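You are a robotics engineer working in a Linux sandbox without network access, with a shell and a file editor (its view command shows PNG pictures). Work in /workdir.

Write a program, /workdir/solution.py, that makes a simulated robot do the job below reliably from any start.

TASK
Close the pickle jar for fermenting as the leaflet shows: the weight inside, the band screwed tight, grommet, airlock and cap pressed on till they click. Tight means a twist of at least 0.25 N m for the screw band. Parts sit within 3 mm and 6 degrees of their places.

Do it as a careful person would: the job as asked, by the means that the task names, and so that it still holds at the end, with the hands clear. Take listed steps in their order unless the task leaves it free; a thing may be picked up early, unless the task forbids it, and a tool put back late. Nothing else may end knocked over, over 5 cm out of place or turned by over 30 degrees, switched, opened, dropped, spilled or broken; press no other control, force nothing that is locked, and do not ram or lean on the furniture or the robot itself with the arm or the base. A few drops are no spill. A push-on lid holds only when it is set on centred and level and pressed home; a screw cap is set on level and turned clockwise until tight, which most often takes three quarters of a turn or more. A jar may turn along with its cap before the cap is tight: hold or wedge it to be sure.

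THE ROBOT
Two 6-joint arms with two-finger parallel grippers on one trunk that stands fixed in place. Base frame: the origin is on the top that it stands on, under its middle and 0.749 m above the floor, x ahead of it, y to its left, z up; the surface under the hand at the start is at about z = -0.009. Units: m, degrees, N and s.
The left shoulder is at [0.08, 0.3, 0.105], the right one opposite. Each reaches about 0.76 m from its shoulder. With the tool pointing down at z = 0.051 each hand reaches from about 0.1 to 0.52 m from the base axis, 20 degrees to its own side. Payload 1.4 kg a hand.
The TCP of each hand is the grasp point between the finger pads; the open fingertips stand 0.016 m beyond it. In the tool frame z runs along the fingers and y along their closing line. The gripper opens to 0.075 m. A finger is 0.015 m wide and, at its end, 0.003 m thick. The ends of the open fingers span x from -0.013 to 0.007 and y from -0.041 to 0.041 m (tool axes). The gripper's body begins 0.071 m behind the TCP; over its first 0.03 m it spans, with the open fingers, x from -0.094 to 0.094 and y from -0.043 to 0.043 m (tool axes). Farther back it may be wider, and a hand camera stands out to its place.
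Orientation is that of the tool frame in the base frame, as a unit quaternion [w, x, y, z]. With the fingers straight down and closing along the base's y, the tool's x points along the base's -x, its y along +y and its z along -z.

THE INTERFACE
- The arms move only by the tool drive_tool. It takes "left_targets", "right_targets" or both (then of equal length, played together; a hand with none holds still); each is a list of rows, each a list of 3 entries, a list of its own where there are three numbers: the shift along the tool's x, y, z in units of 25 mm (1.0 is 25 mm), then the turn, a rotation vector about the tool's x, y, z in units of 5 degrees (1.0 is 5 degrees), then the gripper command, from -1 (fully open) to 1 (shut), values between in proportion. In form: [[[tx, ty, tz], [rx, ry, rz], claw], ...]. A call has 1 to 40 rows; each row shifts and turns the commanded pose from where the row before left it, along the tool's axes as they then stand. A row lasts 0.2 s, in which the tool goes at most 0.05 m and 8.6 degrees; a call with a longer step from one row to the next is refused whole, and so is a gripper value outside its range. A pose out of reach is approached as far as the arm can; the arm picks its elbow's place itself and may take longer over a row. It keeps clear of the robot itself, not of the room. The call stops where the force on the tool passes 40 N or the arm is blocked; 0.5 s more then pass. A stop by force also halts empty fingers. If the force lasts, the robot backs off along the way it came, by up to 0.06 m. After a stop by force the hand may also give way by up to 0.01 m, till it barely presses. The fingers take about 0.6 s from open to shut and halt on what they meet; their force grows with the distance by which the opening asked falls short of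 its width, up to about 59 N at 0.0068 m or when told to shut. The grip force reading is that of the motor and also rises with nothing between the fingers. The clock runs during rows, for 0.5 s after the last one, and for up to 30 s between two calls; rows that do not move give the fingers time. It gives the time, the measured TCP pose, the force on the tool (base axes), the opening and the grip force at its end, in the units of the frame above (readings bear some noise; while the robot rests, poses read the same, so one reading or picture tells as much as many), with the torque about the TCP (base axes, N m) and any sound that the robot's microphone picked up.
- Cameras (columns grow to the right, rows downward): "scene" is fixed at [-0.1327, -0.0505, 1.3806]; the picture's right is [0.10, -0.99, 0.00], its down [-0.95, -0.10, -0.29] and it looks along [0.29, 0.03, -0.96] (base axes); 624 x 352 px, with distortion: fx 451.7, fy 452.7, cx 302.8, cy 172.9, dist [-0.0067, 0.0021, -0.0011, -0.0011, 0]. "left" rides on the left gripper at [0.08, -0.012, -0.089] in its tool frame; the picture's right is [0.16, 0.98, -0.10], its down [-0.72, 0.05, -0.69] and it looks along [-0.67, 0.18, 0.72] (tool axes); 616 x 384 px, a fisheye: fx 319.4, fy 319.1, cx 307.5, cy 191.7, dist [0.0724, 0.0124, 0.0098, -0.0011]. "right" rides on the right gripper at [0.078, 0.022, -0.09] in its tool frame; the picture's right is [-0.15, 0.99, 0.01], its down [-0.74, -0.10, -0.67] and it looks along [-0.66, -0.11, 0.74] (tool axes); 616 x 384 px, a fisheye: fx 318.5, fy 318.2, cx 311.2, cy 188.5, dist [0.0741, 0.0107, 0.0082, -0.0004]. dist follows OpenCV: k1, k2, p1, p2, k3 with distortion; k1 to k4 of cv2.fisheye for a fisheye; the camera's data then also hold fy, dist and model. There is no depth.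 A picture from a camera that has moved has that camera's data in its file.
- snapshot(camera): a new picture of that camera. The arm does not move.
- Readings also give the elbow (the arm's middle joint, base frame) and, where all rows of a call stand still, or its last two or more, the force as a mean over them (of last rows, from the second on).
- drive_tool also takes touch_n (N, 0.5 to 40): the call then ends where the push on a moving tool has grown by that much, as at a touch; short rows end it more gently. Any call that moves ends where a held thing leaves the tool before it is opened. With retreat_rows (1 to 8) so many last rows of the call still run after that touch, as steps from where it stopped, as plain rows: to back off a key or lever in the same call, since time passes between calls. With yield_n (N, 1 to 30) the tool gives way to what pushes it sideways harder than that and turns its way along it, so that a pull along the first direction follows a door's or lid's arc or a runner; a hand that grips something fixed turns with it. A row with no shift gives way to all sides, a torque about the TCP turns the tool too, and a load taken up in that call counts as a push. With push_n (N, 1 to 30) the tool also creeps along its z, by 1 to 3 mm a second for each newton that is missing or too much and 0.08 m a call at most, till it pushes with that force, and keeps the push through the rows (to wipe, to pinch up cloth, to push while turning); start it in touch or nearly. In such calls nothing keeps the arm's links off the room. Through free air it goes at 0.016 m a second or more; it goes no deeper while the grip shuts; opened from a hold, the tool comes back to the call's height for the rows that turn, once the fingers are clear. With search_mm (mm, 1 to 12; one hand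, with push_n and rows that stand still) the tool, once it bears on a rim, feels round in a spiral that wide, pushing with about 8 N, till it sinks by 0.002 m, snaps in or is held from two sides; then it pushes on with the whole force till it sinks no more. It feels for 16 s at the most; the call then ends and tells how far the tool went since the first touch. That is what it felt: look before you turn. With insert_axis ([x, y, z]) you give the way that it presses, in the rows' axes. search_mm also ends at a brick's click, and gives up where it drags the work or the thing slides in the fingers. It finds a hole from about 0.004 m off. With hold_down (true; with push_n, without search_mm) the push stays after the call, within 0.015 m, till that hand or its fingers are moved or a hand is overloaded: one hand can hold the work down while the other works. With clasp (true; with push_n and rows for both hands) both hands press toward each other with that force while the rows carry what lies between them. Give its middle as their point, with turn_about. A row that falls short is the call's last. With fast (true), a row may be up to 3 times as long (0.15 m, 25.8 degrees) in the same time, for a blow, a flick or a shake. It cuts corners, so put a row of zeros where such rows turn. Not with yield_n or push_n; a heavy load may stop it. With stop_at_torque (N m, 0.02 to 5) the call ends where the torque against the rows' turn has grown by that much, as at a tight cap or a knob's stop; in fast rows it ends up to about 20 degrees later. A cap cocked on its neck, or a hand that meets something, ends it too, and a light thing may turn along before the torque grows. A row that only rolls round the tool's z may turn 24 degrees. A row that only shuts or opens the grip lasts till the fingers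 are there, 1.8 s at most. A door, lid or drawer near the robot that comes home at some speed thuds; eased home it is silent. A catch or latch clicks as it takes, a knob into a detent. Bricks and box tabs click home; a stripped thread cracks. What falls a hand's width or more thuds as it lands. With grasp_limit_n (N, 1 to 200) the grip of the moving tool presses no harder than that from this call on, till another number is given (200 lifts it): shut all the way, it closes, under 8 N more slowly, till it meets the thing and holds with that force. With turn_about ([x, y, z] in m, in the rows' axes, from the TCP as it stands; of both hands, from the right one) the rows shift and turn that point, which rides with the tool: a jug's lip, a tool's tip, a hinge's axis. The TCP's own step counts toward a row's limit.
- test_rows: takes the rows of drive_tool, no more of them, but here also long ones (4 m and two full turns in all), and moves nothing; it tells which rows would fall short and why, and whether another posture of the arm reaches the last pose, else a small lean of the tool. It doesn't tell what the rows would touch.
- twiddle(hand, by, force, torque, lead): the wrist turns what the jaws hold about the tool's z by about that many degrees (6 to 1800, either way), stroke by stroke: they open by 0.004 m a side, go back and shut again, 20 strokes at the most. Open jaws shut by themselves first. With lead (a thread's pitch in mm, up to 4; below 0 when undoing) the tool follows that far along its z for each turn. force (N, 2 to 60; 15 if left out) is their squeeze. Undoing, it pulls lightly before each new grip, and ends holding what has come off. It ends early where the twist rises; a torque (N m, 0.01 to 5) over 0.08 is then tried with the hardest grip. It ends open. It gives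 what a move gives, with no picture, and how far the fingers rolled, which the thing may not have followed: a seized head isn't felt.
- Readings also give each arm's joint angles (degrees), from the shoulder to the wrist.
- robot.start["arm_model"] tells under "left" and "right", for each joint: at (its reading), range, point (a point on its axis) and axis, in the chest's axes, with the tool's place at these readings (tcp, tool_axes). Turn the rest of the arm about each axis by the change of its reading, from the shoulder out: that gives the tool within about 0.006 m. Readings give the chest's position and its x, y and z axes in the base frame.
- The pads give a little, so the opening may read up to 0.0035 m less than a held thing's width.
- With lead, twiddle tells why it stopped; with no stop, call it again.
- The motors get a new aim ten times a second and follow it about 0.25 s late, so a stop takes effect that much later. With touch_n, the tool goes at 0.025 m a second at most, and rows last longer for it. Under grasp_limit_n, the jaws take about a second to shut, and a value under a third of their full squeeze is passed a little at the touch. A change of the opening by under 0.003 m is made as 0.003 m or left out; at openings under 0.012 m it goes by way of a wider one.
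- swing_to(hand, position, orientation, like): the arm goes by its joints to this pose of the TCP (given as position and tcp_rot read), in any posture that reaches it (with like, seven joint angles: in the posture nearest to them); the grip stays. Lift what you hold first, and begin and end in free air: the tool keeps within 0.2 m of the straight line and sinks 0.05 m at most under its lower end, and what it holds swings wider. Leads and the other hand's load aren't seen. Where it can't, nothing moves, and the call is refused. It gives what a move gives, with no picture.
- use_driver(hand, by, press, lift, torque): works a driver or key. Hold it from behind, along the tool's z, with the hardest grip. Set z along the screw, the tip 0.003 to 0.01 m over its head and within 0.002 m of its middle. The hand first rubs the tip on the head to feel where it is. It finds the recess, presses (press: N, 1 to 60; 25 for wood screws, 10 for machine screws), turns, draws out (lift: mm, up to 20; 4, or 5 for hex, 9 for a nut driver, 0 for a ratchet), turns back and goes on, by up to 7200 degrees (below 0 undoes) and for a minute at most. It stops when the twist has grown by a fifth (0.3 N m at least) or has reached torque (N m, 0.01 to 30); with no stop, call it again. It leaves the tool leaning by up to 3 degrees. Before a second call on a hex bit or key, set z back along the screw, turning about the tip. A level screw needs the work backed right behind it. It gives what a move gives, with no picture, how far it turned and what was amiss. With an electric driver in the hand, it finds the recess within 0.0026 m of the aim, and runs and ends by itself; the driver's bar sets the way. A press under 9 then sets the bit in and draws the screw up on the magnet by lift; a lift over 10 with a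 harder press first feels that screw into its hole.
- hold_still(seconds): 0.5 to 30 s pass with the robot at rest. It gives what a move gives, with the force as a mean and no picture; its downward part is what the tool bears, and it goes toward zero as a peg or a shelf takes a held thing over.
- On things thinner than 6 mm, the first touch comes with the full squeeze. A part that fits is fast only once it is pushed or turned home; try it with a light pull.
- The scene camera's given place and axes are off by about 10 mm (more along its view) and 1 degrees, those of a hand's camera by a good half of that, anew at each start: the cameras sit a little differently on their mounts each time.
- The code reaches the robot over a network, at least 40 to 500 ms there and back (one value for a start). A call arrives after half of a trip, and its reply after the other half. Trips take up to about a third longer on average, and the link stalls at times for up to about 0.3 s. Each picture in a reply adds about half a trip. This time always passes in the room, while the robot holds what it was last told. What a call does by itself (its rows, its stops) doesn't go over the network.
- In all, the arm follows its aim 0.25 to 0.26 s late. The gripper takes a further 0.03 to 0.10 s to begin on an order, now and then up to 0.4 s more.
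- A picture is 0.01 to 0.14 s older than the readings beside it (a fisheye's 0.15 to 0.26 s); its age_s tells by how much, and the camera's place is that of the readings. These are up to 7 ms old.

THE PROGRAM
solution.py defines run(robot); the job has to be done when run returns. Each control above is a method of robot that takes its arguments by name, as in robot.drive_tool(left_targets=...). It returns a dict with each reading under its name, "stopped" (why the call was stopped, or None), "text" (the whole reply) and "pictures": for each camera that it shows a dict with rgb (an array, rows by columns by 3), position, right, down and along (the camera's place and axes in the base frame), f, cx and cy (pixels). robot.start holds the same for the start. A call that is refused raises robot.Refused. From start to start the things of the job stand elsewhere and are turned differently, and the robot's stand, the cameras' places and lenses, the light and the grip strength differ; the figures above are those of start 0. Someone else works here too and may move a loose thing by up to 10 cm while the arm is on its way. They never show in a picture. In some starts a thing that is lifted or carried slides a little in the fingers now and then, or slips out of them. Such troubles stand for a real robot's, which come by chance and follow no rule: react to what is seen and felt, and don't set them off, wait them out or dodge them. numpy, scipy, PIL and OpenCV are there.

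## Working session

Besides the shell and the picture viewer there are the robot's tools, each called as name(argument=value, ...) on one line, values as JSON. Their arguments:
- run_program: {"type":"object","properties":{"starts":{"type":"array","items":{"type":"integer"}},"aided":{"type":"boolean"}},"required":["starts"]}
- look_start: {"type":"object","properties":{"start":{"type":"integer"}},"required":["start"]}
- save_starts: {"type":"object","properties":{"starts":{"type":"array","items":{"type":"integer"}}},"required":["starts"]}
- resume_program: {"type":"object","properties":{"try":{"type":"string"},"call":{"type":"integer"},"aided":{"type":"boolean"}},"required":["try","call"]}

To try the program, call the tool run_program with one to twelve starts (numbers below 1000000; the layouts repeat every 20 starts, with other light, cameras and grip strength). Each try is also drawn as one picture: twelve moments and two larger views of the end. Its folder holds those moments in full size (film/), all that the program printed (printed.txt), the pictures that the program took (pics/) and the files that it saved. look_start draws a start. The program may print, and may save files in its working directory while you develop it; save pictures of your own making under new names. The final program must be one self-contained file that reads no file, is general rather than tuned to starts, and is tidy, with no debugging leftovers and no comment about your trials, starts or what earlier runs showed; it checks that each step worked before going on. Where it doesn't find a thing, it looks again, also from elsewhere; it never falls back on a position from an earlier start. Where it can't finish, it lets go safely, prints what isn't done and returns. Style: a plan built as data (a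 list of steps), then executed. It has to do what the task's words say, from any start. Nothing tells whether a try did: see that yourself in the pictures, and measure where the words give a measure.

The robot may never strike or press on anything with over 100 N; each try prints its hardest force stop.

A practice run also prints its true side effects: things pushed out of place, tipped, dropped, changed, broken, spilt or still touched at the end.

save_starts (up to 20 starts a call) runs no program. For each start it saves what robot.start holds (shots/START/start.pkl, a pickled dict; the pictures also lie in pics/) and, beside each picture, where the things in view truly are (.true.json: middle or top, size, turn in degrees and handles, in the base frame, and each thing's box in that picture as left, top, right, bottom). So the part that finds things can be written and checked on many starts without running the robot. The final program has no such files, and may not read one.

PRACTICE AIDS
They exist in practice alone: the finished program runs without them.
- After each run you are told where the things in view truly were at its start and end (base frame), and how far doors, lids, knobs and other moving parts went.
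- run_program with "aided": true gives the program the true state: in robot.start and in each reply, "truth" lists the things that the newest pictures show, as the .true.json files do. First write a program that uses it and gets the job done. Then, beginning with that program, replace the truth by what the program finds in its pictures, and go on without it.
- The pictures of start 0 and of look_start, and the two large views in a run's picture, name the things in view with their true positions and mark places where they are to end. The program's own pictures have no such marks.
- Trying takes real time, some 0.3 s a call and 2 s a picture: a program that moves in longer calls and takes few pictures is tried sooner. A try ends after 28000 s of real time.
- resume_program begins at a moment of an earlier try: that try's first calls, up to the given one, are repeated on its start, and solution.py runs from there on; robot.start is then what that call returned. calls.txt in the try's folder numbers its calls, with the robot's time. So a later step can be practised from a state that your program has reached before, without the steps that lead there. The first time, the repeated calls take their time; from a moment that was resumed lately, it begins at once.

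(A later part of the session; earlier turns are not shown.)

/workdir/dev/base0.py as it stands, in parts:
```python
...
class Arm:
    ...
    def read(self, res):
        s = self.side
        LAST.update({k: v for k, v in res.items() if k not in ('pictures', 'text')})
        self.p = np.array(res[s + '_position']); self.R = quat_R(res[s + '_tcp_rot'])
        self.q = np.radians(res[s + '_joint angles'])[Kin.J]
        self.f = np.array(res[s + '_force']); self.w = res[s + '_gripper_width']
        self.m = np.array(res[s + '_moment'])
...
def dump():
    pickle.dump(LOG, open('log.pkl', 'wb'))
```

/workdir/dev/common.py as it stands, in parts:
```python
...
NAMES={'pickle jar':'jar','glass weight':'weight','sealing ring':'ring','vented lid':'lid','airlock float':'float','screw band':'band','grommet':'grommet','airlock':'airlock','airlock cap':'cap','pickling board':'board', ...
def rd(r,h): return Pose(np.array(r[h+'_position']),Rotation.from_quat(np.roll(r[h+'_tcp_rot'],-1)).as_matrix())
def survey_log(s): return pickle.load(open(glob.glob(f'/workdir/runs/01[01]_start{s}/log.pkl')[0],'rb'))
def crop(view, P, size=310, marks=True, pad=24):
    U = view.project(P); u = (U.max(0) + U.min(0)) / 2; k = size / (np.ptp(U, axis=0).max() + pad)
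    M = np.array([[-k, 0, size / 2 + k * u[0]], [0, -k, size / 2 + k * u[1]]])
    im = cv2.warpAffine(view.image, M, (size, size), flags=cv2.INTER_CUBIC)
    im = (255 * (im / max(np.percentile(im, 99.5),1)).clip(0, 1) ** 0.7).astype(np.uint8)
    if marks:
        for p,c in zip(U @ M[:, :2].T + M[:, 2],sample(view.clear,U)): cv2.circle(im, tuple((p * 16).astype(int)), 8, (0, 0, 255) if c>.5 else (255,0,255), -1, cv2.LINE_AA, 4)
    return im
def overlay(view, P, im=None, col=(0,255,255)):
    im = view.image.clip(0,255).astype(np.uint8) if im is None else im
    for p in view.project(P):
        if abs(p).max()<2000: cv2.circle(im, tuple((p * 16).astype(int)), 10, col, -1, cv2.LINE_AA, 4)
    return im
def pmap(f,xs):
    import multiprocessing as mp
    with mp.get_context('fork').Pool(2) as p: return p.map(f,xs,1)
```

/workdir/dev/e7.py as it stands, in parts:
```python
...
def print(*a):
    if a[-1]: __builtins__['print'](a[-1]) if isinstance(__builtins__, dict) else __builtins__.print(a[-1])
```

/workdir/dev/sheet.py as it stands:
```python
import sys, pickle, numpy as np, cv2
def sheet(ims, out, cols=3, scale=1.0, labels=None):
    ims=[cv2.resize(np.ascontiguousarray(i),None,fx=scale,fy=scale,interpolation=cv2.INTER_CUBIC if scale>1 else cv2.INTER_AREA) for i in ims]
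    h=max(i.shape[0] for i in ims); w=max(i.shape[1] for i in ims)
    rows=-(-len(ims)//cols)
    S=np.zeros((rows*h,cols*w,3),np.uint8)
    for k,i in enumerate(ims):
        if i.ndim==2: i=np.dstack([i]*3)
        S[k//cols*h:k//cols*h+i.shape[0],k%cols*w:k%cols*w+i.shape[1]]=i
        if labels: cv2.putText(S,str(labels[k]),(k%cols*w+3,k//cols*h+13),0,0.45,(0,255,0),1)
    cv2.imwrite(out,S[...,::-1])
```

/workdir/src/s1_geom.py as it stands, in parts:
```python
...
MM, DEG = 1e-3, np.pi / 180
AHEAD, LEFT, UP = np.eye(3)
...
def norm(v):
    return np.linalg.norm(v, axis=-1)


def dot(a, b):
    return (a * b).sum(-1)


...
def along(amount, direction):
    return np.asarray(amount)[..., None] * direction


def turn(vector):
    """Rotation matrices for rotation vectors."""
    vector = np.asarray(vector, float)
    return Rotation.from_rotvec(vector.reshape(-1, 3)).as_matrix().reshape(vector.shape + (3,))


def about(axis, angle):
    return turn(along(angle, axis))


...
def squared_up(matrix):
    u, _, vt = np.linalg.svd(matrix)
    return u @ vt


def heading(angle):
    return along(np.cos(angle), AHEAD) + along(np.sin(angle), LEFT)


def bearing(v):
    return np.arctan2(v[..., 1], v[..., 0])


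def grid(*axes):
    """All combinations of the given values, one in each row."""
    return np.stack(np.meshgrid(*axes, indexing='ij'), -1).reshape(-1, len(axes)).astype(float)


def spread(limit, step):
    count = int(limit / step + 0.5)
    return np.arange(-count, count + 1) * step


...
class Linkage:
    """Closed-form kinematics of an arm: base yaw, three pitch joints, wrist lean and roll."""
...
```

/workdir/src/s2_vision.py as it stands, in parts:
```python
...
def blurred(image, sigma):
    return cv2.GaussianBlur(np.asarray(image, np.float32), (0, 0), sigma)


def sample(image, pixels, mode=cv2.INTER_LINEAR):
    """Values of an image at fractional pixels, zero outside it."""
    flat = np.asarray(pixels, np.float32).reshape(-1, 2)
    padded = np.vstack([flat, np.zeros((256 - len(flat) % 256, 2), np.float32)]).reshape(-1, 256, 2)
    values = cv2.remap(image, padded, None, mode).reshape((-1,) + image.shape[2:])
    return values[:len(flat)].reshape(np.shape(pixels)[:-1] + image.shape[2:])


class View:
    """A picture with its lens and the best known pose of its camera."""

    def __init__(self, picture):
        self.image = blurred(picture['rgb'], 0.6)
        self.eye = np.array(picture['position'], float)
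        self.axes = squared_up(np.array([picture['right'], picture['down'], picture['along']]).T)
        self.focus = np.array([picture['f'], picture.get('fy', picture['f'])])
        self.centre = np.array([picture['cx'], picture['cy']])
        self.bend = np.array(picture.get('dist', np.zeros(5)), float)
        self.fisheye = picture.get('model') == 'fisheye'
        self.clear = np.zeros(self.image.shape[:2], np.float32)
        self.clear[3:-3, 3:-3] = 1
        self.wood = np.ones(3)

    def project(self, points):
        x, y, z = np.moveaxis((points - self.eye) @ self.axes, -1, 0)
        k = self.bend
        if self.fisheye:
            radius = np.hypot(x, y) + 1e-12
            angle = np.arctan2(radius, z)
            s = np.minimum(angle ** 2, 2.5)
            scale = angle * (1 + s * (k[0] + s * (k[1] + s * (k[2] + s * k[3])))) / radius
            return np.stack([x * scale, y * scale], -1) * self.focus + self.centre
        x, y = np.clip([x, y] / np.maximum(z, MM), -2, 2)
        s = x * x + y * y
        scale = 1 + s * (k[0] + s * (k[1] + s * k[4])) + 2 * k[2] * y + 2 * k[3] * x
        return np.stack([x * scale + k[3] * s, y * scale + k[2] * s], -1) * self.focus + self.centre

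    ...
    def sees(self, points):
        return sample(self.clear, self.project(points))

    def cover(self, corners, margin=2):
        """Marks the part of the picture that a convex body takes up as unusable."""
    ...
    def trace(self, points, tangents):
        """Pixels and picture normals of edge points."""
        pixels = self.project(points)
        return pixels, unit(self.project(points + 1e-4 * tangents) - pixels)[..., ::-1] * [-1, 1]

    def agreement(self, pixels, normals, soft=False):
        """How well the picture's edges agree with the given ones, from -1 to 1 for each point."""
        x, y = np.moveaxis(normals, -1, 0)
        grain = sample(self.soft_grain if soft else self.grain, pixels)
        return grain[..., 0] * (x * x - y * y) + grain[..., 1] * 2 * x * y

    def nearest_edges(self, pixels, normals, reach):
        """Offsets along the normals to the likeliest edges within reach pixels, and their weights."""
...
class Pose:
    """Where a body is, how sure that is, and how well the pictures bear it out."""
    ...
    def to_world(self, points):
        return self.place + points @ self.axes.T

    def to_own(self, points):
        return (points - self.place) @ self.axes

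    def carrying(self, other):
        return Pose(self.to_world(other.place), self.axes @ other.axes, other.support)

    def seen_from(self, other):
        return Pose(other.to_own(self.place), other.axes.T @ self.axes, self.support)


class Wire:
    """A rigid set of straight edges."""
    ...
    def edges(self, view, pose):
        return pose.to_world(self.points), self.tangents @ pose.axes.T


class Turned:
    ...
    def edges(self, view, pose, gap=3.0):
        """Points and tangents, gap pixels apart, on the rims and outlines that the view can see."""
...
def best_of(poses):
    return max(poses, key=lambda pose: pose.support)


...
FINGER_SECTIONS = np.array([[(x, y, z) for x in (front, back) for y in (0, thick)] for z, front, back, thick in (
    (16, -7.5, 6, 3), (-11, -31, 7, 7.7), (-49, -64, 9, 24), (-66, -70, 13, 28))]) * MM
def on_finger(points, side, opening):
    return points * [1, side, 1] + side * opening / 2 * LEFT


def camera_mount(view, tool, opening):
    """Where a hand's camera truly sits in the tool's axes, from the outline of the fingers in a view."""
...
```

View /workdir/v/a.png

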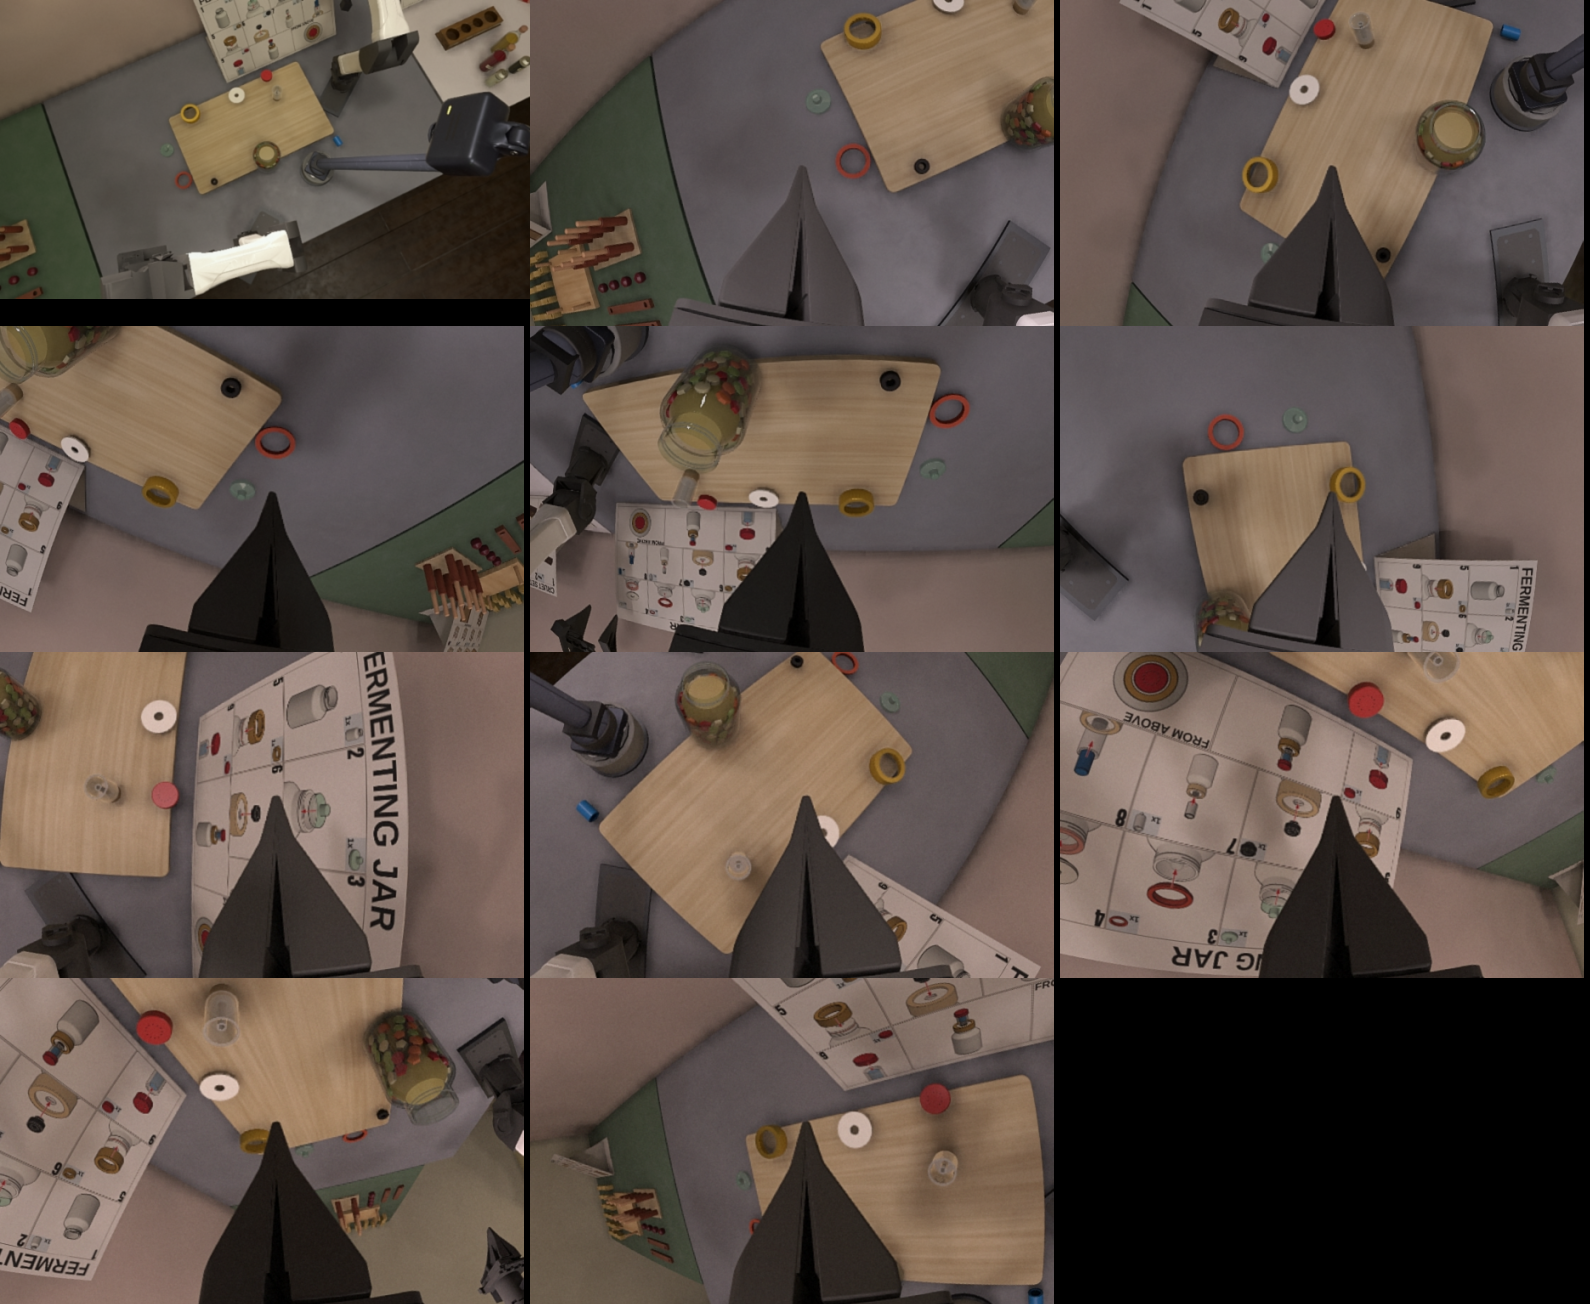

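```bash
cd /workdir && cat > src/s3_calib.py <<'E'

# ---------------------------------------------------------------- calibration

BOARD_SIZE = np.array([0.480, 0.280, 0.015])
WORK_AREA = np.array([[-0.16, -0.56], [0.72, 0.56]])
PALM = grid([-0.045, 0.020], [-0.094, 0.094], [-0.100, -0.066])


class Chart:
    """A regular grid over the table top; its maps are indexed by x, then y."""

    def __init__(self, cell, area=WORK_AREA):
        self.cell = cell
        xs, ys = (np.arange(low, high, cell) for low, high in area.T)
        self.points = grid(xs, ys, [0]).reshape(len(xs), len(ys), 3).astype(np.float32)

    def offsets(self, reach):
        steps = spread(reach, self.cell)
        return grid(steps, steps, [0]).reshape(len(steps), len(steps), 3)

    def peaks(self, scores, count, apart):
        scores, points = scores.ravel().copy(), self.points.reshape(-1, 3)
        for _ in range(count):
            best = scores.argmax()
            yield points[best].astype(float), float(scores[best])
            scores[norm(points - points[best]) < apart] = -np.inf


def filtered(values, kernel):
    return cv2.filter2D(values.astype(np.float32), -1, kernel.astype(np.float32), borderType=cv2.BORDER_CONSTANT)


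def box_distance(points, half):
    """Signed distance to a box around the origin."""
    beyond = abs(points) - half
    return norm(np.maximum(beyond, 0)) + np.minimum(beyond.max(-1), 0)


class FixedCamera:
    """The scene camera, with the errors of its given place and axes."""
    SPREAD = np.repeat([12 * MM, DEG], 3)

    def __init__(self):
        self.errors = np.zeros(6)

    def camera(self, given):
        return Pose(given.place + self.errors[:3], turn(self.errors[3:]) @ given.axes)


class ArmModel:
    """Links an arm's readings to its true pose.

    The errors are six joint offsets, a tilt and a shift of the base, and a turn of the hand's camera.
    """
    SPREAD = np.r_[np.radians([0.4, 0.7, 0.5, 2.5, 1.8, 1.8, 0.3, 1.0]), 9 * MM, 3 * MM, 3 * MM, [0.4 * DEG] * 3]

    def __init__(self, linkage, tool, view, opening):
        self.linkage = linkage
        self.tool_from_camera = tool.seen_from(view.given)
        self.mount = camera_mount(view, tool, opening)
        self.errors = np.zeros(len(self.SPREAD))

    @property
    def stand(self):
        tilt = turn(np.r_[self.errors[6:8], 0])
        return Pose(self.linkage.base - tilt @ self.linkage.base + self.errors[8:11], tilt)

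    def pose(self, joints):
        """The true tool pose for joint angles as they are read."""
        return self.stand.carrying(Pose(*self.linkage.pose(joints + self.errors[:6])))

    def joints(self, pose):
        """The joint angles that are read at a true tool pose."""
        local = pose.seen_from(self.stand)
        return self.linkage.joints(local.place, local.axes) - self.errors[:6]

    def true(self, reading):
        return self.pose(self.linkage.joints(reading.place, reading.axes))

    def reading(self, pose):
        return Pose(*self.linkage.pose(self.joints(pose)))

    def camera_on(self, tool):
        return tool.carrying(Pose(np.zeros(3), turn(self.errors[11:]))).carrying(self.mount)

    def camera(self, given):
        return self.camera_on(self.true(given.carrying(self.tool_from_camera)))

    def view(self, picture, opening):
        """A hand camera's picture, placed, with the hand itself masked."""
        view = View(picture, self)
        view.tool = self.true(view.given.carrying(self.tool_from_camera))
        view.cover(view.tool.to_world(PALM))
        for side, i in product((1, -1), range(len(FINGER_SECTIONS) - 1)):
            view.cover(view.tool.to_world(on_finger(np.vstack(FINGER_SECTIONS[i:i + 2]), side, opening)))
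        return view


def spot_board(view):
    """A rough pose of the board: the rectangle of its size that is warmer in colour than what is round it."""
    chart = Chart(5 * MM)
    warmth = sample(view.warmth, view.project(chart.points))
    warmth = np.clip(warmth - np.median(warmth), 0, 0.25)
    found = []
    for axes in about(UP, np.arange(-180, 0, 2) * DEG):
        inside = -box_distance((chart.offsets(0.31) @ axes)[..., :2], BOARD_SIZE[:2] / 2)
        kernel = np.sign(inside) * (abs(inside) < 0.025)
        scores = filtered(warmth, kernel / np.where(kernel > 0, (kernel > 0).sum(), (kernel < 0).sum()))
        found += [Pose(place, axes, score) for place, score in chart.peaks(scores, 1, 0)]
    return best_of(found)


def board_outline(view, board):
    """Points on the board's silhouette and their tangents, in the board's axes."""
    eye, half = board.to_own(view.eye), BOARD_SIZE / 2
    sides = []
    for out in heading(np.arange(4) * np.pi / 2):
        run = np.cross(UP, out)
        middle = out * half - (BOARD_SIZE[2] - MM if dot(eye - out * half, out) > 0 else MM) * UP
        sides.append([middle - run * (half - 0.015), middle + run * (half - 0.015)])
    outline = Wire(sides, 8 * MM)
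    return outline.points, outline.tangents


def board_sightings(view, board, reach):
    """Where a view shows the board's outline: points of the board, their pixels, normals and weights."""
    points, tangents = board_outline(view, board)
    pixels, normals = view.trace(board.to_world(points), tangents @ board.axes.T)
    if reach > 4:
        steps = np.arange(-reach, reach + 1.0)
        lines = pixels[:, None] + steps[:, None] * normals[:, None]
        inner, outer = lines - 3 * normals[:, None], lines + 3 * normals[:, None]
        drop = np.tanh(6 * (sample(view.warmth, inner) - sample(view.warmth, outer)))
        merit = drop * sample(view.clear, inner) * sample(view.clear, outer) * np.exp(-0.3 * (steps / reach) ** 2)
        offsets, weights = steps[merit.argmax(1)], merit.max(1) > 0.4
    else:
        offsets, weights = view.nearest_edges(pixels, normals, reach)
    return points, pixels + along(offsets, normals), normals * weights[:, None]


def calibrate(views, board):
    """Adjusts the errors of arms and cameras till all views agree on the level board, and returns its pose."""
    sources = list(dict.fromkeys(view.source for view in views))
    cuts = np.cumsum([len(source.SPREAD) for source in sources])

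    def adopt(state):
        *errors, shift = np.split(state, cuts)
        for source, values in zip(sources, errors):
            source.errors = values * source.SPREAD
        for view in views:
            view.place()
        return Pose(board.place + shift[:3] * [0.05, 0.05, 0.02], about(UP, shift[3] * 4 * DEG) @ board.axes)

    def misfit(state, sightings, tolerance):
        pose = adopt(state)
        misses = np.concatenate([dot(view.project(pose.to_world(points)) - pixels, normals)
                                 for view, (points, pixels, normals) in zip(views, sightings)]) / tolerance
        return np.r_[state, 0.5 * np.sign(misses) * np.sqrt(np.log1p(misses ** 2))]

    state = np.zeros(cuts[-1] + 4)
    for reach in (60, 40, 20, 10, 5, 3, 2):
        pose = adopt(state)
        sightings = [board_sightings(view, pose, reach) for view in views]
        state = least_squares(misfit, state, args=(sightings, 0.4 * reach), method='lm', ftol=1e-3).x
    return adopt(state)
E
python - <<'E'
import re
s=open('/workdir/src/s2_vision.py').read()
s=s.replace('''    def __init__(self, picture):
        self.image = blurred(picture['rgb'], 0.6)
        self.eye = np.array(picture['position'], float)
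        self.axes = squared_up(np.array([picture['right'], picture['down'], picture['along']]).T)
''','''    def __init__(self, picture, source=None):
        self.image = blurred(picture['rgb'], 0.6)
        self.given = Pose(np.array(picture['position'], float),
                          squared_up(np.array([picture['right'], picture['down'], picture['along']]).T))
        self.source = source
        self.place()
''')
s=s.replace('''    def project(self, points):''','''    def place(self):
        camera = self.source.camera(self.given) if self.source else self.given
        self.eye, self.axes = camera.place, camera.axes

    def project(self, points):''')
open('/workdir/src/s2_vision.py','w').write(s)
E
cat >> dev/common.py <<'E'
def load_survey(s):
    L=survey_log(s); st=L[0]; M={}
    for i,h in enumerate(('left','right')):
        K=Linkage(st['arm_model'][h],np.array(st['chest position']))
        M[h]=ArmModel(K,rd(st,h),View(st['pictures'][h]),st[h+'_gripper_width'])
    M['scene']=FixedCamera()
    V=[View(L[3]['pictures']['scene'],M['scene'])]
    for e in L[4:]:
        h=e['cam']; V.append(M[h].view(e['pictures'][h],e['read'][h+'_gripper_width']))
    for e in L[1:3]:
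        h=e['cam']; V.append(M[h].view(e['pictures'][h],e['read'][h+'_gripper_width']))
    T={}
    for e in L: T.update({NAMES[t['name']]:t for t in e['truth'] if t['name'] in NAMES})
    return M,V,T
def foot(t): return np.r_[t['centre'][:2],t['foot_top_z'][0]]
E
cat > dev/t_cal.py <<'E'
exec(open('common.py').read())
def one(s):
    t0=time.time(); M,V,T=load_survey(s); t1=time.time(); b0=spot_board(V[0]); t2=time.time(); b=calibrate(V,b0); t3=time.time()
    res=[]
    for v in V:
        P,U,N=board_sightings(v,b,3); r=dot(v.project(b.to_world(P))-U,N); k=norm(N)>.5
        res.append(np.median(abs(r[k])) if k.sum()>10 else 0)
    tb=T.get('board')
    e=((b.place-np.r_[tb['centre'][:2],foot(tb)[2]+.015])*1e3, bearing(b.axes[:,0])/DEG-tb['yaw']) if tb else None
    print(s,'%.2f'%b0.support,e,np.array(res).round(1),'%.1f %.1f %.1f'%(t1-t0,t2-t1,t3-t2), 'chi',[round(float(norm(m.errors/m.SPREAD)),1) for m in M.values()],flush=True)
    return {h:M[h].errors for h in M},(b.place,b.axes)
R=pmap(one,range(20)); pickle.dump(R,open('cal.pkl','wb'))
E
cd dev && python t_cal.py
```

```text
0 0.19 (array([ 0.32,  3.01, -0.05]), np.float64(0.19815779652218168)) [0.2 0.2 0.2 0.3 0.3 0.1 0.2 0.3 0.2 0.3 0.4 0.1 0. ] 0.6 0.4 2.0 chi [3.2, 2.8, 1.6]
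1 0.18 (array([ 9.51, -0.44,  0.32]), np.float64(0.400053852190851)) [0.3 0.1 0.2 0.3 0.2 0.1 0.3 0.2 0.4 0.3 0.2 0.8 0. ] 0.6 0.4 2.1 chi [1.9, 2.6, 2.4]
2 0.17 (array([ 2.32, -0.68,  3.05]), np.float64(-0.34963717523348237)) [0.1 0.3 0.2 1.3 0.4 0.3 0.2 0.2 0.6 0.6 0.1 0.2 0.1] 0.5 0.4 2.2 chi [2.2, 2.5, 1.1]
3 0.19 (array([-6.65, -1.86,  2.52]), np.float64(-0.7658000061179138)) [0.1 0.2 0.2 0.4 0.2 0.1 0.2 0.3 0.4 0.7 0.1 0.2 0. ] 0.5 0.4 2.2 chi [1.8, 3.5, 1.8]
5 0.19 (array([0.16, 0.44, 0.65]), np.float64(0.5547096306794117)) [0.2 0.1 0.1 0.5 0.7 0.3 0.2 0.2 0.2 0.2 0.2 0.2 0. ] 0.4 0.4 2.0 chi [3.8, 2.7, 1.7]
4 0.16 (array([-1.32,  4.68,  3.7 ]), np.float64(0.1391491516608454)) [0.2 0.3 0.3 0.5 0.4 0.3 0.2 0.2 0.7 1.2 0.2 1.3 0.3] 0.5 0.4 2.4 chi [3.3, 2.3, 1.2]
6 0.17 (array([10.11, -1.93, -0.99]), np.float64(0.14400798843368534)) [0.2 0.8 0.2 0.5 0.4 0.1 1.  0.1 0.4 0.4 0.3 0.  0.3] 0.6 0.4 2.1 chi [3.6, 3.6, 1.3]
7 0.16 (array([ 7.93,  0.67, -1.08]), np.float64(0.5717401393135617)) [0.1 0.2 0.2 0.5 0.4 0.3 0.4 0.1 0.6 0.3 0.2 0.  0. ] 0.5 0.4 2.4 chi [2.9, 2.6, 2.3]
8 0.18 (array([-2.38, -3.  ,  2.62]), np.float64(0.023339721992925888)) [0.3 0.3 0.1 0.3 0.6 0.1 0.2 0.2 0.4 0.2 0.1 2.4 1.4] 0.5 0.4 2.2 chi [2.8, 2.6, 1.9]
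9 0.09 (array([13.44,  8.4 ,  1.98]), np.float64(-0.12952826531480355)) [0.3 0.6 0.2 0.3 0.3 0.3 0.2 0.3 1.8 1.2 0.2 0.  1. ] 0.5 0.4 2.5 chi [3.6, 1.9, 1.3]
10 0.12 (array([-3.03,  0.86,  2.1 ]), np.float64(-0.4175159019264356)) [0.1 0.2 0.3 0.2 0.2 0.2 0.2 0.1 0.7 0.2 0.2 0.2 0.9] 0.5 0.4 2.1 chi [3.6, 2.3, 1.5]
11 0.16 (array([ 8.35,  2.8 , -0.64]), np.float64(0.4967443375184786)) [0.1 0.1 0.2 0.4 0.3 0.3 0.3 0.1 0.4 0.2 0.2 0.  0. ] 0.4 0.4 2.2 chi [2.9, 3.0, 1.1]
12 0.17 (array([ 9.55, -1.14,  3.92]), np.float64(-0.1892890554124591)) [0.1 0.4 0.2 0.7 0.3 0.1 0.2 0.3 1.7 0.4 0.3 0.9 0.6] 0.6 0.4 2.4 chi [3.7, 2.5, 1.8]
13 0.17 (array([-7.22,  4.35,  1.39]), np.float64(0.6036736619283545)) [0.1 0.2 0.3 0.3 0.4 0.2 0.3 0.3 0.5 0.2 0.2 0.3 0.4] 0.4 0.4 2.2 chi [2.8, 3.9, 1.8]
15 0.18 (array([10.2 , -0.14,  0.25]), np.float64(-0.22175756618942444)) [0.2 0.4 0.4 0.5 0.2 0.2 0.2 0.3 0.2 0.2 0.1 1.  0.1] 0.5 0.4 2.3 chi [2.3, 2.5, 1.5]
14 0.11 (array([-5.14, -1.48,  2.98]), np.float64(0.16679016708616246)) [0.3 0.4 0.3 1.  0.8 0.3 0.2 0.4 1.5 0.3 0.2 0.3 0.7] 0.6 0.4 2.7 chi [2.8, 3.2, 1.9]
16 0.13 (array([18.41,  3.68, -0.33]), np.float64(-0.02244169096216808)) [0.1 0.2 0.4 0.8 0.3 0.3 0.9 0.3 0.4 0.5 0.1 1.4 0. ] 0.6 0.4 2.5 chi [4.0, 3.9, 0.9]
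17 0.19 (array([-2.67, -4.05,  5.06]), np.float64(-0.7935624450788623)) [0.2 0.2 0.4 1.  0.9 0.2 0.2 0.2 0.9 0.9 0.1 0.1 0.3] 0.5 0.4 2.3 chi [2.4, 3.0, 1.9]
18 0.15 (array([-0.69,  0.38,  2.98]), np.float64(0.2501445632733663)) [0.3 0.3 0.2 0.5 0.4 0.1 0.1 0.1 0.4 0.3 0.3 0.4 0. ] 0.6 0.4 2.2 chi [2.2, 2.9, 1.8]
19 0.09 (array([-299.57,   86.94,  -28.83]), np.float64(13.812176473113695)) [0.6 0.  1.3 0.  0.8 0.  1.  1.2 0.  0.9 0.  0.  0. ] 0.5 0.4 2.7 chi [0.9, 1.7, 1.2]
```

```bash
cd /workdir/dev && cat > t_s.py <<'E'
exec(open('common.py').read())
ims=[survey_log(s)[3]['pictures']['scene']['rgb'] for s in range(20)]
sheet(ims,'/workdir/v/a.png',4,0.7,list(range(20)))
E
python t_s.py
```

```text
(no output)
```

View /workdir/v/a.png

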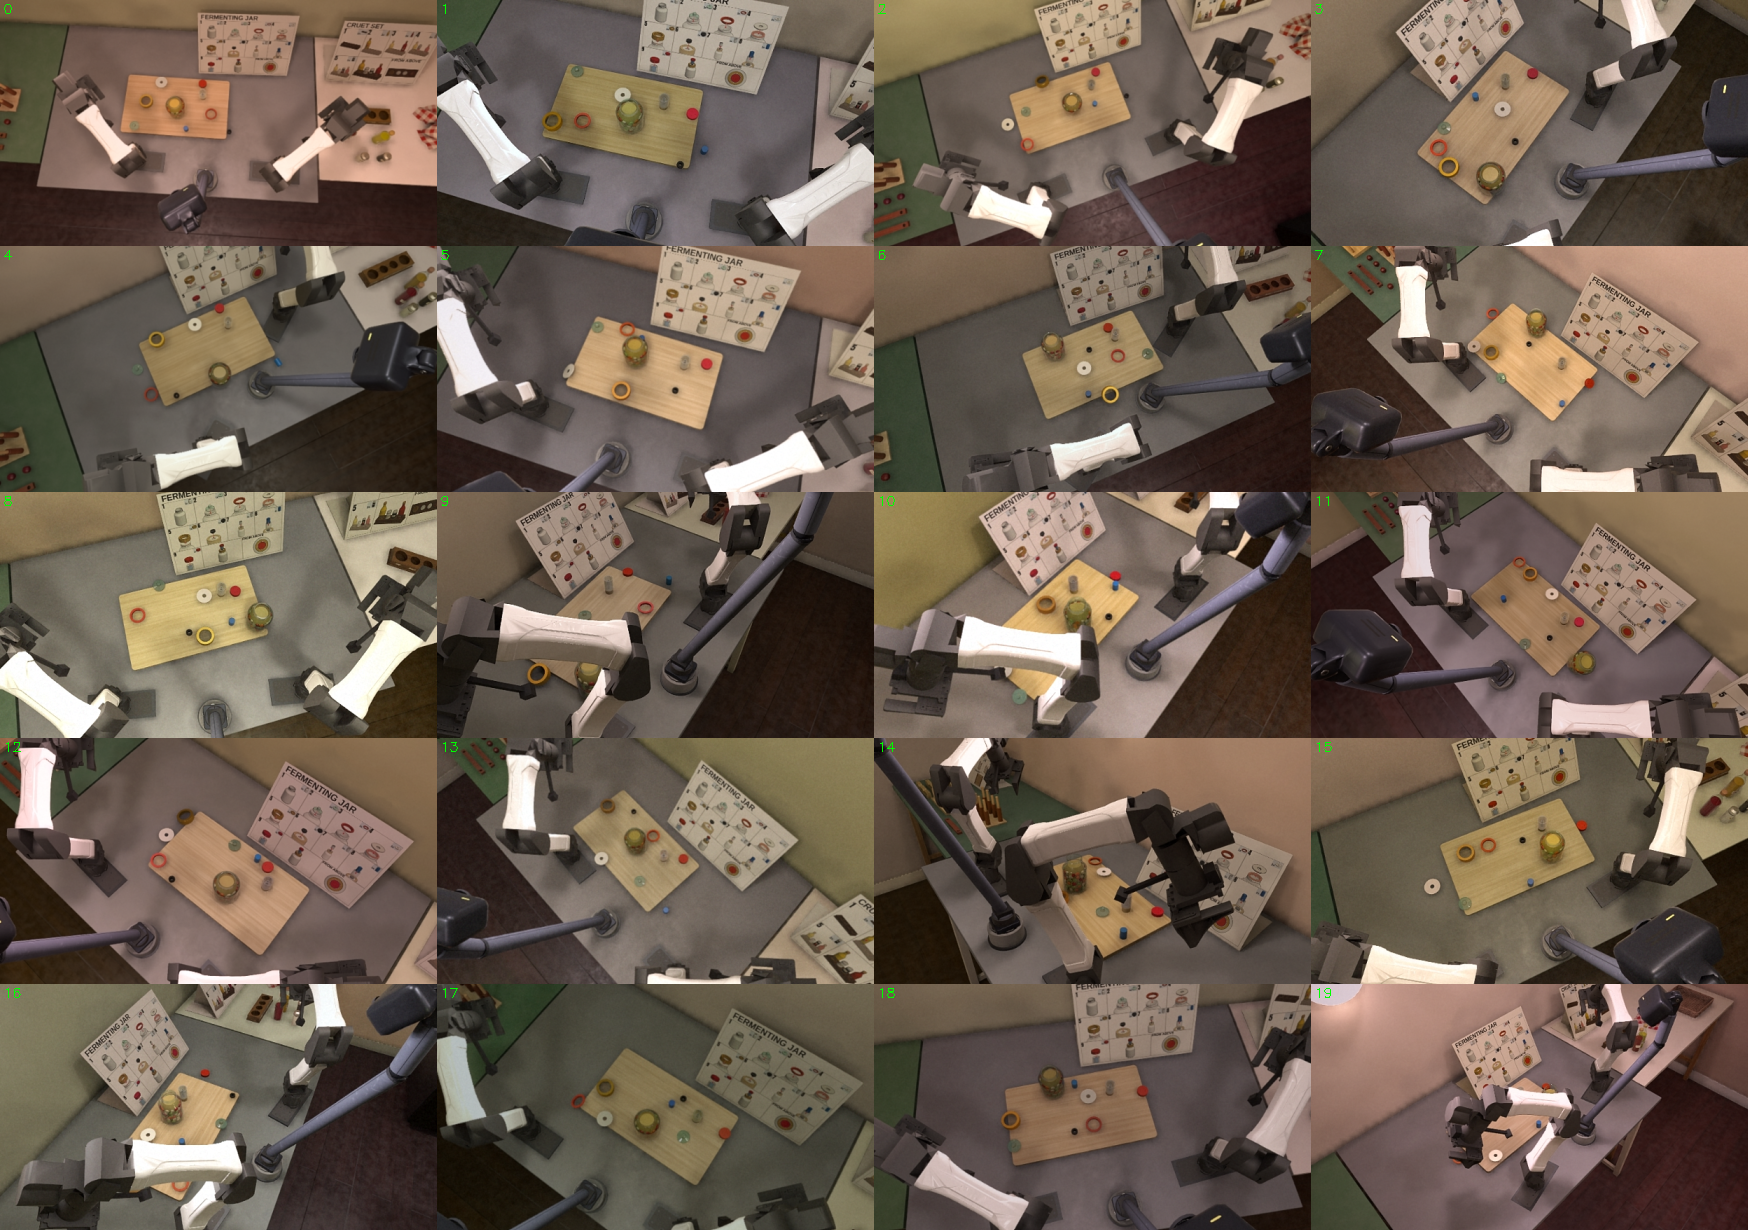

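```bash
cd /workdir && python - <<'E'
s=open('/workdir/src/s3_calib.py').read()
s=s.replace('''def spot_board(view):
    """A rough pose of the board: the rectangle of its size that is warmer in colour than what is round it."""
    chart = Chart(5 * MM)
    warmth = sample(view.warmth, view.project(chart.points))
    warmth = np.clip(warmth - np.median(warmth), 0, 0.25)
    found = []
''','''def spot_board(views):
    """A rough pose of the board: the rectangle of its size that is warmer in colour than what is round it."""
    chart, warmth, found = Chart(5 * MM), 0, []
    for view in views:
        seen, shown = sample(view.warmth, view.project(chart.points)), view.sees(chart.points)
        warmth += shown * np.clip(seen - blurred(seen * shown, 8) / (blurred(shown, 8) + 1e-6), -0.1, 0.1)
''').replace("(abs(inside) < 0.025)","(abs(inside) < 0.035)").replace("offsets(0.31)","offsets(0.32)")
open('/workdir/src/s3_calib.py','w').write(s)
E
cd dev && sed -i 's/spot_board(V\[0\])/spot_board(V)/' t_cal.py && python t_cal.py | sed 's/np.float64//; s/array//' | awk '{print $1,$2,$3,$4,$5,$6,$(NF-2),$(NF-1),$NF}' | sort -n | cut -c1-90
cat >> common.py <<'E'
def calibrated(s):
    M,V,T=load_survey(s); E,b=pickle.load(open('/workdir/dev/cal.pkl','rb'))[s]; b=Pose(*b)
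    for h in M: M[h].errors=E[h]
    for v in V: v.place()
    tb=T['board']; G=b.carrying(Pose(np.zeros(3),np.eye(3)).seen_from(Pose(foot(tb)+.015*UP,about(UP,tb['yaw']*DEG))))
    return M,V,T,b,G
E
cat > t_leaf.py <<'E'
exec(open('common.py').read())
from scipy.optimize import minimize
ims=[]
def wire(p):
    w,y0,z0,y1,z1=p
    c=np.array([(-w,y0,z0),(w,y0,z0),(w,y1,z1),(-w,y1,z1)])
    return Wire(list(zip(c,np.roll(c,1,0))),.008)
for s in (4,6,1,12):
    M,V,T,b,G=calibrated(s); t=T['leaflet']
    P=G.carrying(Pose(foot(t),about(UP,t['yaw']*DEG)))
    def sc(p,sig):
        W=wire(p[:5]);Q=P.carrying(Pose(p[5]*AHEAD,about(UP,p[6]*5)));tot=0
        for v in V:
            U,N=v.trace(*W.edges(v,Q)); tot+=v.agreement(U,N,True).mean()
        return -tot
    best=min(((sc(np.r_[.21,y0,0.002,y1,.264,0,0],0),y0,y1) for y0 in (-.096,) for y1 in np.arange(-0.02,.11,.004)))
    x0=np.r_[.21,best[1],.002,best[2],.264,0,0]
    r=minimize(sc,x0,args=(0,),method='Nelder-Mead',options=dict(initial_simplex=np.vstack([x0,x0+.003*np.eye(7)]),maxfev=400))
    print(s,r.x*1e3,r.fun)
    for v in (V[6],V[9],V[10]): ims.append(overlay(v,wire(r.x[:5]).edges(v,P.carrying(Pose(r.x[5]*AHEAD,about(UP,r.x[6]*5))))[0]))
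sheet(ims[:6],'/workdir/v/a.png',3,.8)
K=M['left'].linkage
for q in ((28, 106, -85, 0, -42, -83), (-15, 110, -87, -7, 0, 0), (-52, 112, -88, -2, 0, 0)): print(K.pose(np.array(q)*DEG)[0]*1e3)
E
python t_leaf.py
```

```text
0 0.62 (([0.27, 2.98, 0.01]), (0.20718396921149917)) [3.2, 2.8, 1.6]
1 0.88 (([ 9.51, -0.4 , [1.9, 2.5, 2.4]
2 0.72 (([ 2.23, -0.73, 2.99]), [2.2, 2.5, 1.1]
3 0.45 (([-6.75, -1.82, 2.58]), (-0.7506281292894528)) [1.8, 3.5, 1.8]
4 0.62 (([-1.04, 4.73, 3.74]), (0.1403489020062949)) [3.3, 2.3, 1.2]
5 0.79 (([0.35, 0.48, 0.5 ]), [3.8, 2.7, 1.6]
6 0.36 (([10.2 , -1.9 , [3.5, 3.6, 1.4]
7 0.57 (([ 7.71, 0.4 , [2.8, 2.6, 2.3]
8 0.75 (([-2.35, -2.98, 2.79]), (0.03740258640443983)) [2.9, 2.6, 1.9]
9 0.49 (([13.07, 8.42, 1.71]), (-0.13165971521854658)) [3.6, 1.9, 1.4]
10 0.61 (([-3.3 , 0.91, 2.17]), [3.6, 2.3, 1.5]
11 0.57 (([ 8.24, 2.72, -0.63]), [2.9, 3.0, 1.1]
12 0.42 (([ 9.38, -1.1 , [3.7, 2.5, 1.8]
13 0.43 (([-7.08, 4.27, 1.39]), (0.5970570542813505)) [2.8, 3.9, 1.7]
14 0.56 (([-4.86, -1.46, 3.07]), (0.1802460076228698)) [2.8, 3.2, 2.0]
15 0.70 (([10.03, -0.21, 0.24]), (-0.22775973706737318)) [2.3, 2.5, 1.5]
16 0.54 (([18.23, 3.67, -0.35]), (-0.020977823000237095)) [4.0, 3.8, 0.9]
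17 0.57 (([-2.53, -4.04, 5.09]), (-0.8000996620425269)) [2.4, 3.1, 1.9]
18 0.62 (([-0.57, 0.44, 2.98]), (0.2533920945272854)) [2.2, 2.9, 1.8]
19 0.55 (([ 2.22, -0.13, 0.39]), [2.1, 2.5, 0.9]
4 [209.15 -96.37   4.78  52.09 266.17  -0.47  -0.48] -1.5244431100059723
6 [210.59 -95.21   4.46  55.76 266.1    1.13  -0.76] -1.9081508560231608
1 [210.93 -96.68   4.69  51.85 267.5    1.15   0.43] -3.4720653510088284
12 [210.4  -93.44   2.38  52.93 268.48   1.21   1.21] -2.682069281504393
[337.71 284.96 289.97]
[239.55 252.03 208.42]
[183.67 141.95 212.99]
```

View /workdir/v/a.png

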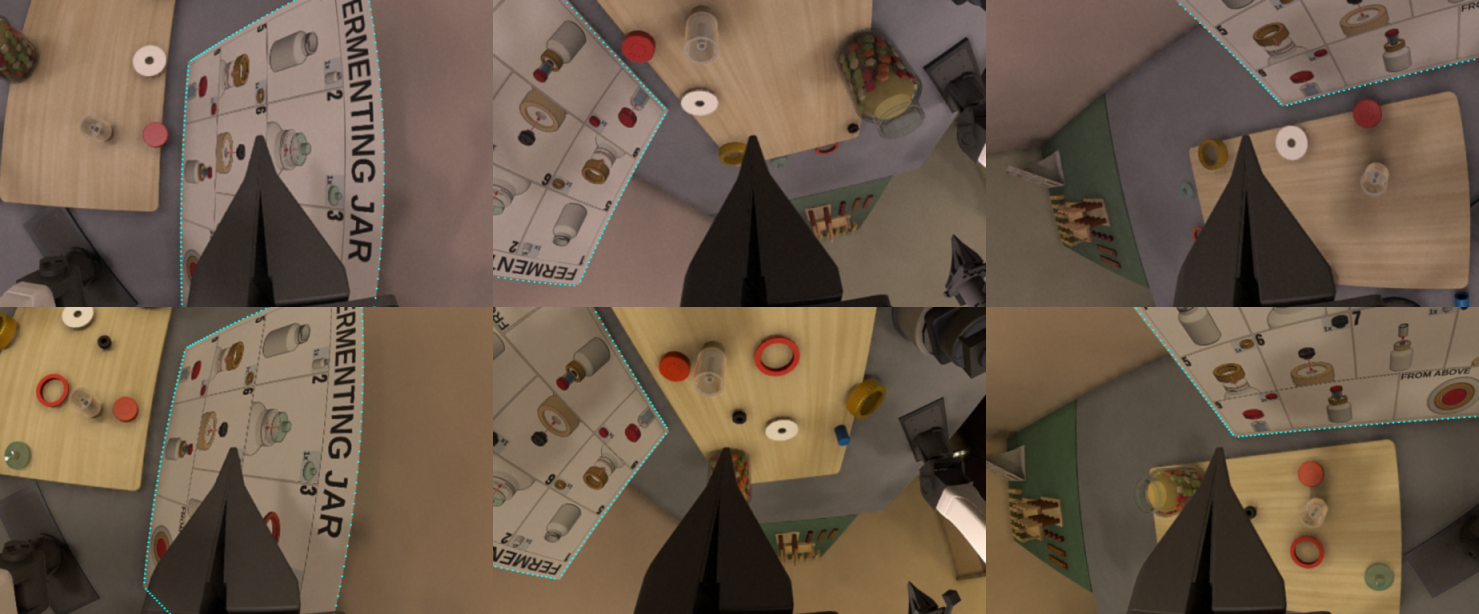

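```bash
cd /workdir/dev && cat >> common.py <<'E'
def run_views(path,s):
    M,V,T,b,G=calibrated(s); out=[]
    for e in pickle.load(open(f'/workdir/runs/{path}_start{s}/log.pkl','rb')):
        T=dict(T); T.update({NAMES[t['name']]:t for t in e.get('truth',[]) if t['name'] in NAMES})
        h=e.get('cam')
        if h in('left','right') and e['read']:
            v=M[h].view(e['pictures'][h],e['read'][h+'_gripper_width']); v.tag=e['tag']; v.T=T; v.side=h; v.w=e['read'][h+'_gripper_width']; out.append(v)
    return M,out,b,G
E
cat > t_s.py <<'E'
exec(open('common.py').read())
ims=[];lab=[]
for s in (1,3):
    M,V,b,G=run_views('007',s)
    for v in V:
        for n,tags in (('airlock',('pre airlock','held airlock','side airlock','over airlock','after airlock','over airlock float','over airlock cap')),('jar',('pre pickle jar','side glass weight','over glass weight','after glass weight','over sealing ring'))):
            if v.tag in tags:
                t=v.T[n]; P=G.to_world(foot(t)+grid([-.5,.5],[-.5,.5],[0 if n!='jar' else .6,1])*t['size']*([.7,.7,1]))
                ims.append(crop(v,P,290,False)); lab.append(v.tag)
sheet(ims,'/workdir/v/a.png',6,1,lab)
E
python t_s.py; grep -n "SH" -A12 fit0.py | head -30
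```

```text
37:SH = {
38- 'ring': Shape([(19.5,0),(22,0),(22,5),(26.5,5),(26.5,8),(19.5,8)], [(26.5,8),(19.5,8),(26.5,5),(19.5,0),(22,0)], [(26.5,5,26.5,8),(22,0,22,5)]),
39- 'lid': Shape([(6.7,6),(16,6),(16,0),(18.5,0),(18.5,6),(26.7,6),(26.7,9),(6.7,9)], [(26.7,9),(6.7,9),(26.7,6),(6.7,6),(18.5,0)], [(26.7,6,26.7,9),(18.5,0,18.5,6)]),
40- 'band': Shape([(28,0),(30.7,0),(30.7,20),(22.5,20),(22.5,17.5),(28,17.5)], [(30.7,20),(22.5,20),(30.7,0),(28,0)], [(30.7,0,30.7,20)]),
41- 'grommet': Shape([(4.5,0),(6.5,0),(6.5,6),(10.7,6),(10.7,14),(4.5,14)], [(10.7,14),(10.7,6),(6.5,0),(4.5,14)], [(10.7,6,10.7,14),(6.5,0,6.5,6)]),
42- 'float': Shape([(0,0),(10.5,0),(10.5,30),(0,30)], [(10.5,30),(10.5,0)], [(10.5,0,10.5,30)]),
43- 'cap': Shape([(0,0),(19.5,0),(19.5,12),(0,12)], [(19.5,12),(19.5,0)], [(19.5,0,19.5,12)]),
44- 'weight': Shape([(0,0),(21.5,0),(21.5,10),(7,10),(7,23),(0,23)], [(21.5,10),(21.5,0),(7,23),(7,10)], [(21.5,0,21.5,10),(7,10,7,23)]),
45- 'airlock': Shape([(0,13),(16,13),(16,59),(0,59)], [(16,59),(13.3,59),(16,13)], [(16,13,16,59)]),
46- 'jar': Shape([(0,0),(39,0),(39,80),(22.5,100),(0,100)], [(26,124),(23.5,124),(22.5,100)], [(26,106,26,124),(42,8,42,80),(39,80,22.5,100)]),
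47-}
48-NAMES={'pickle jar':'jar','glass weight':'weight','sealing ring':'ring','vented lid':'lid','airlock float':'float','screw band':'band','grommet':'grommet','airlock':'airlock','airlock cap':'cap','pickling board':'board','pickling leaflet':'leaflet'}
49-def prep(cam):
```

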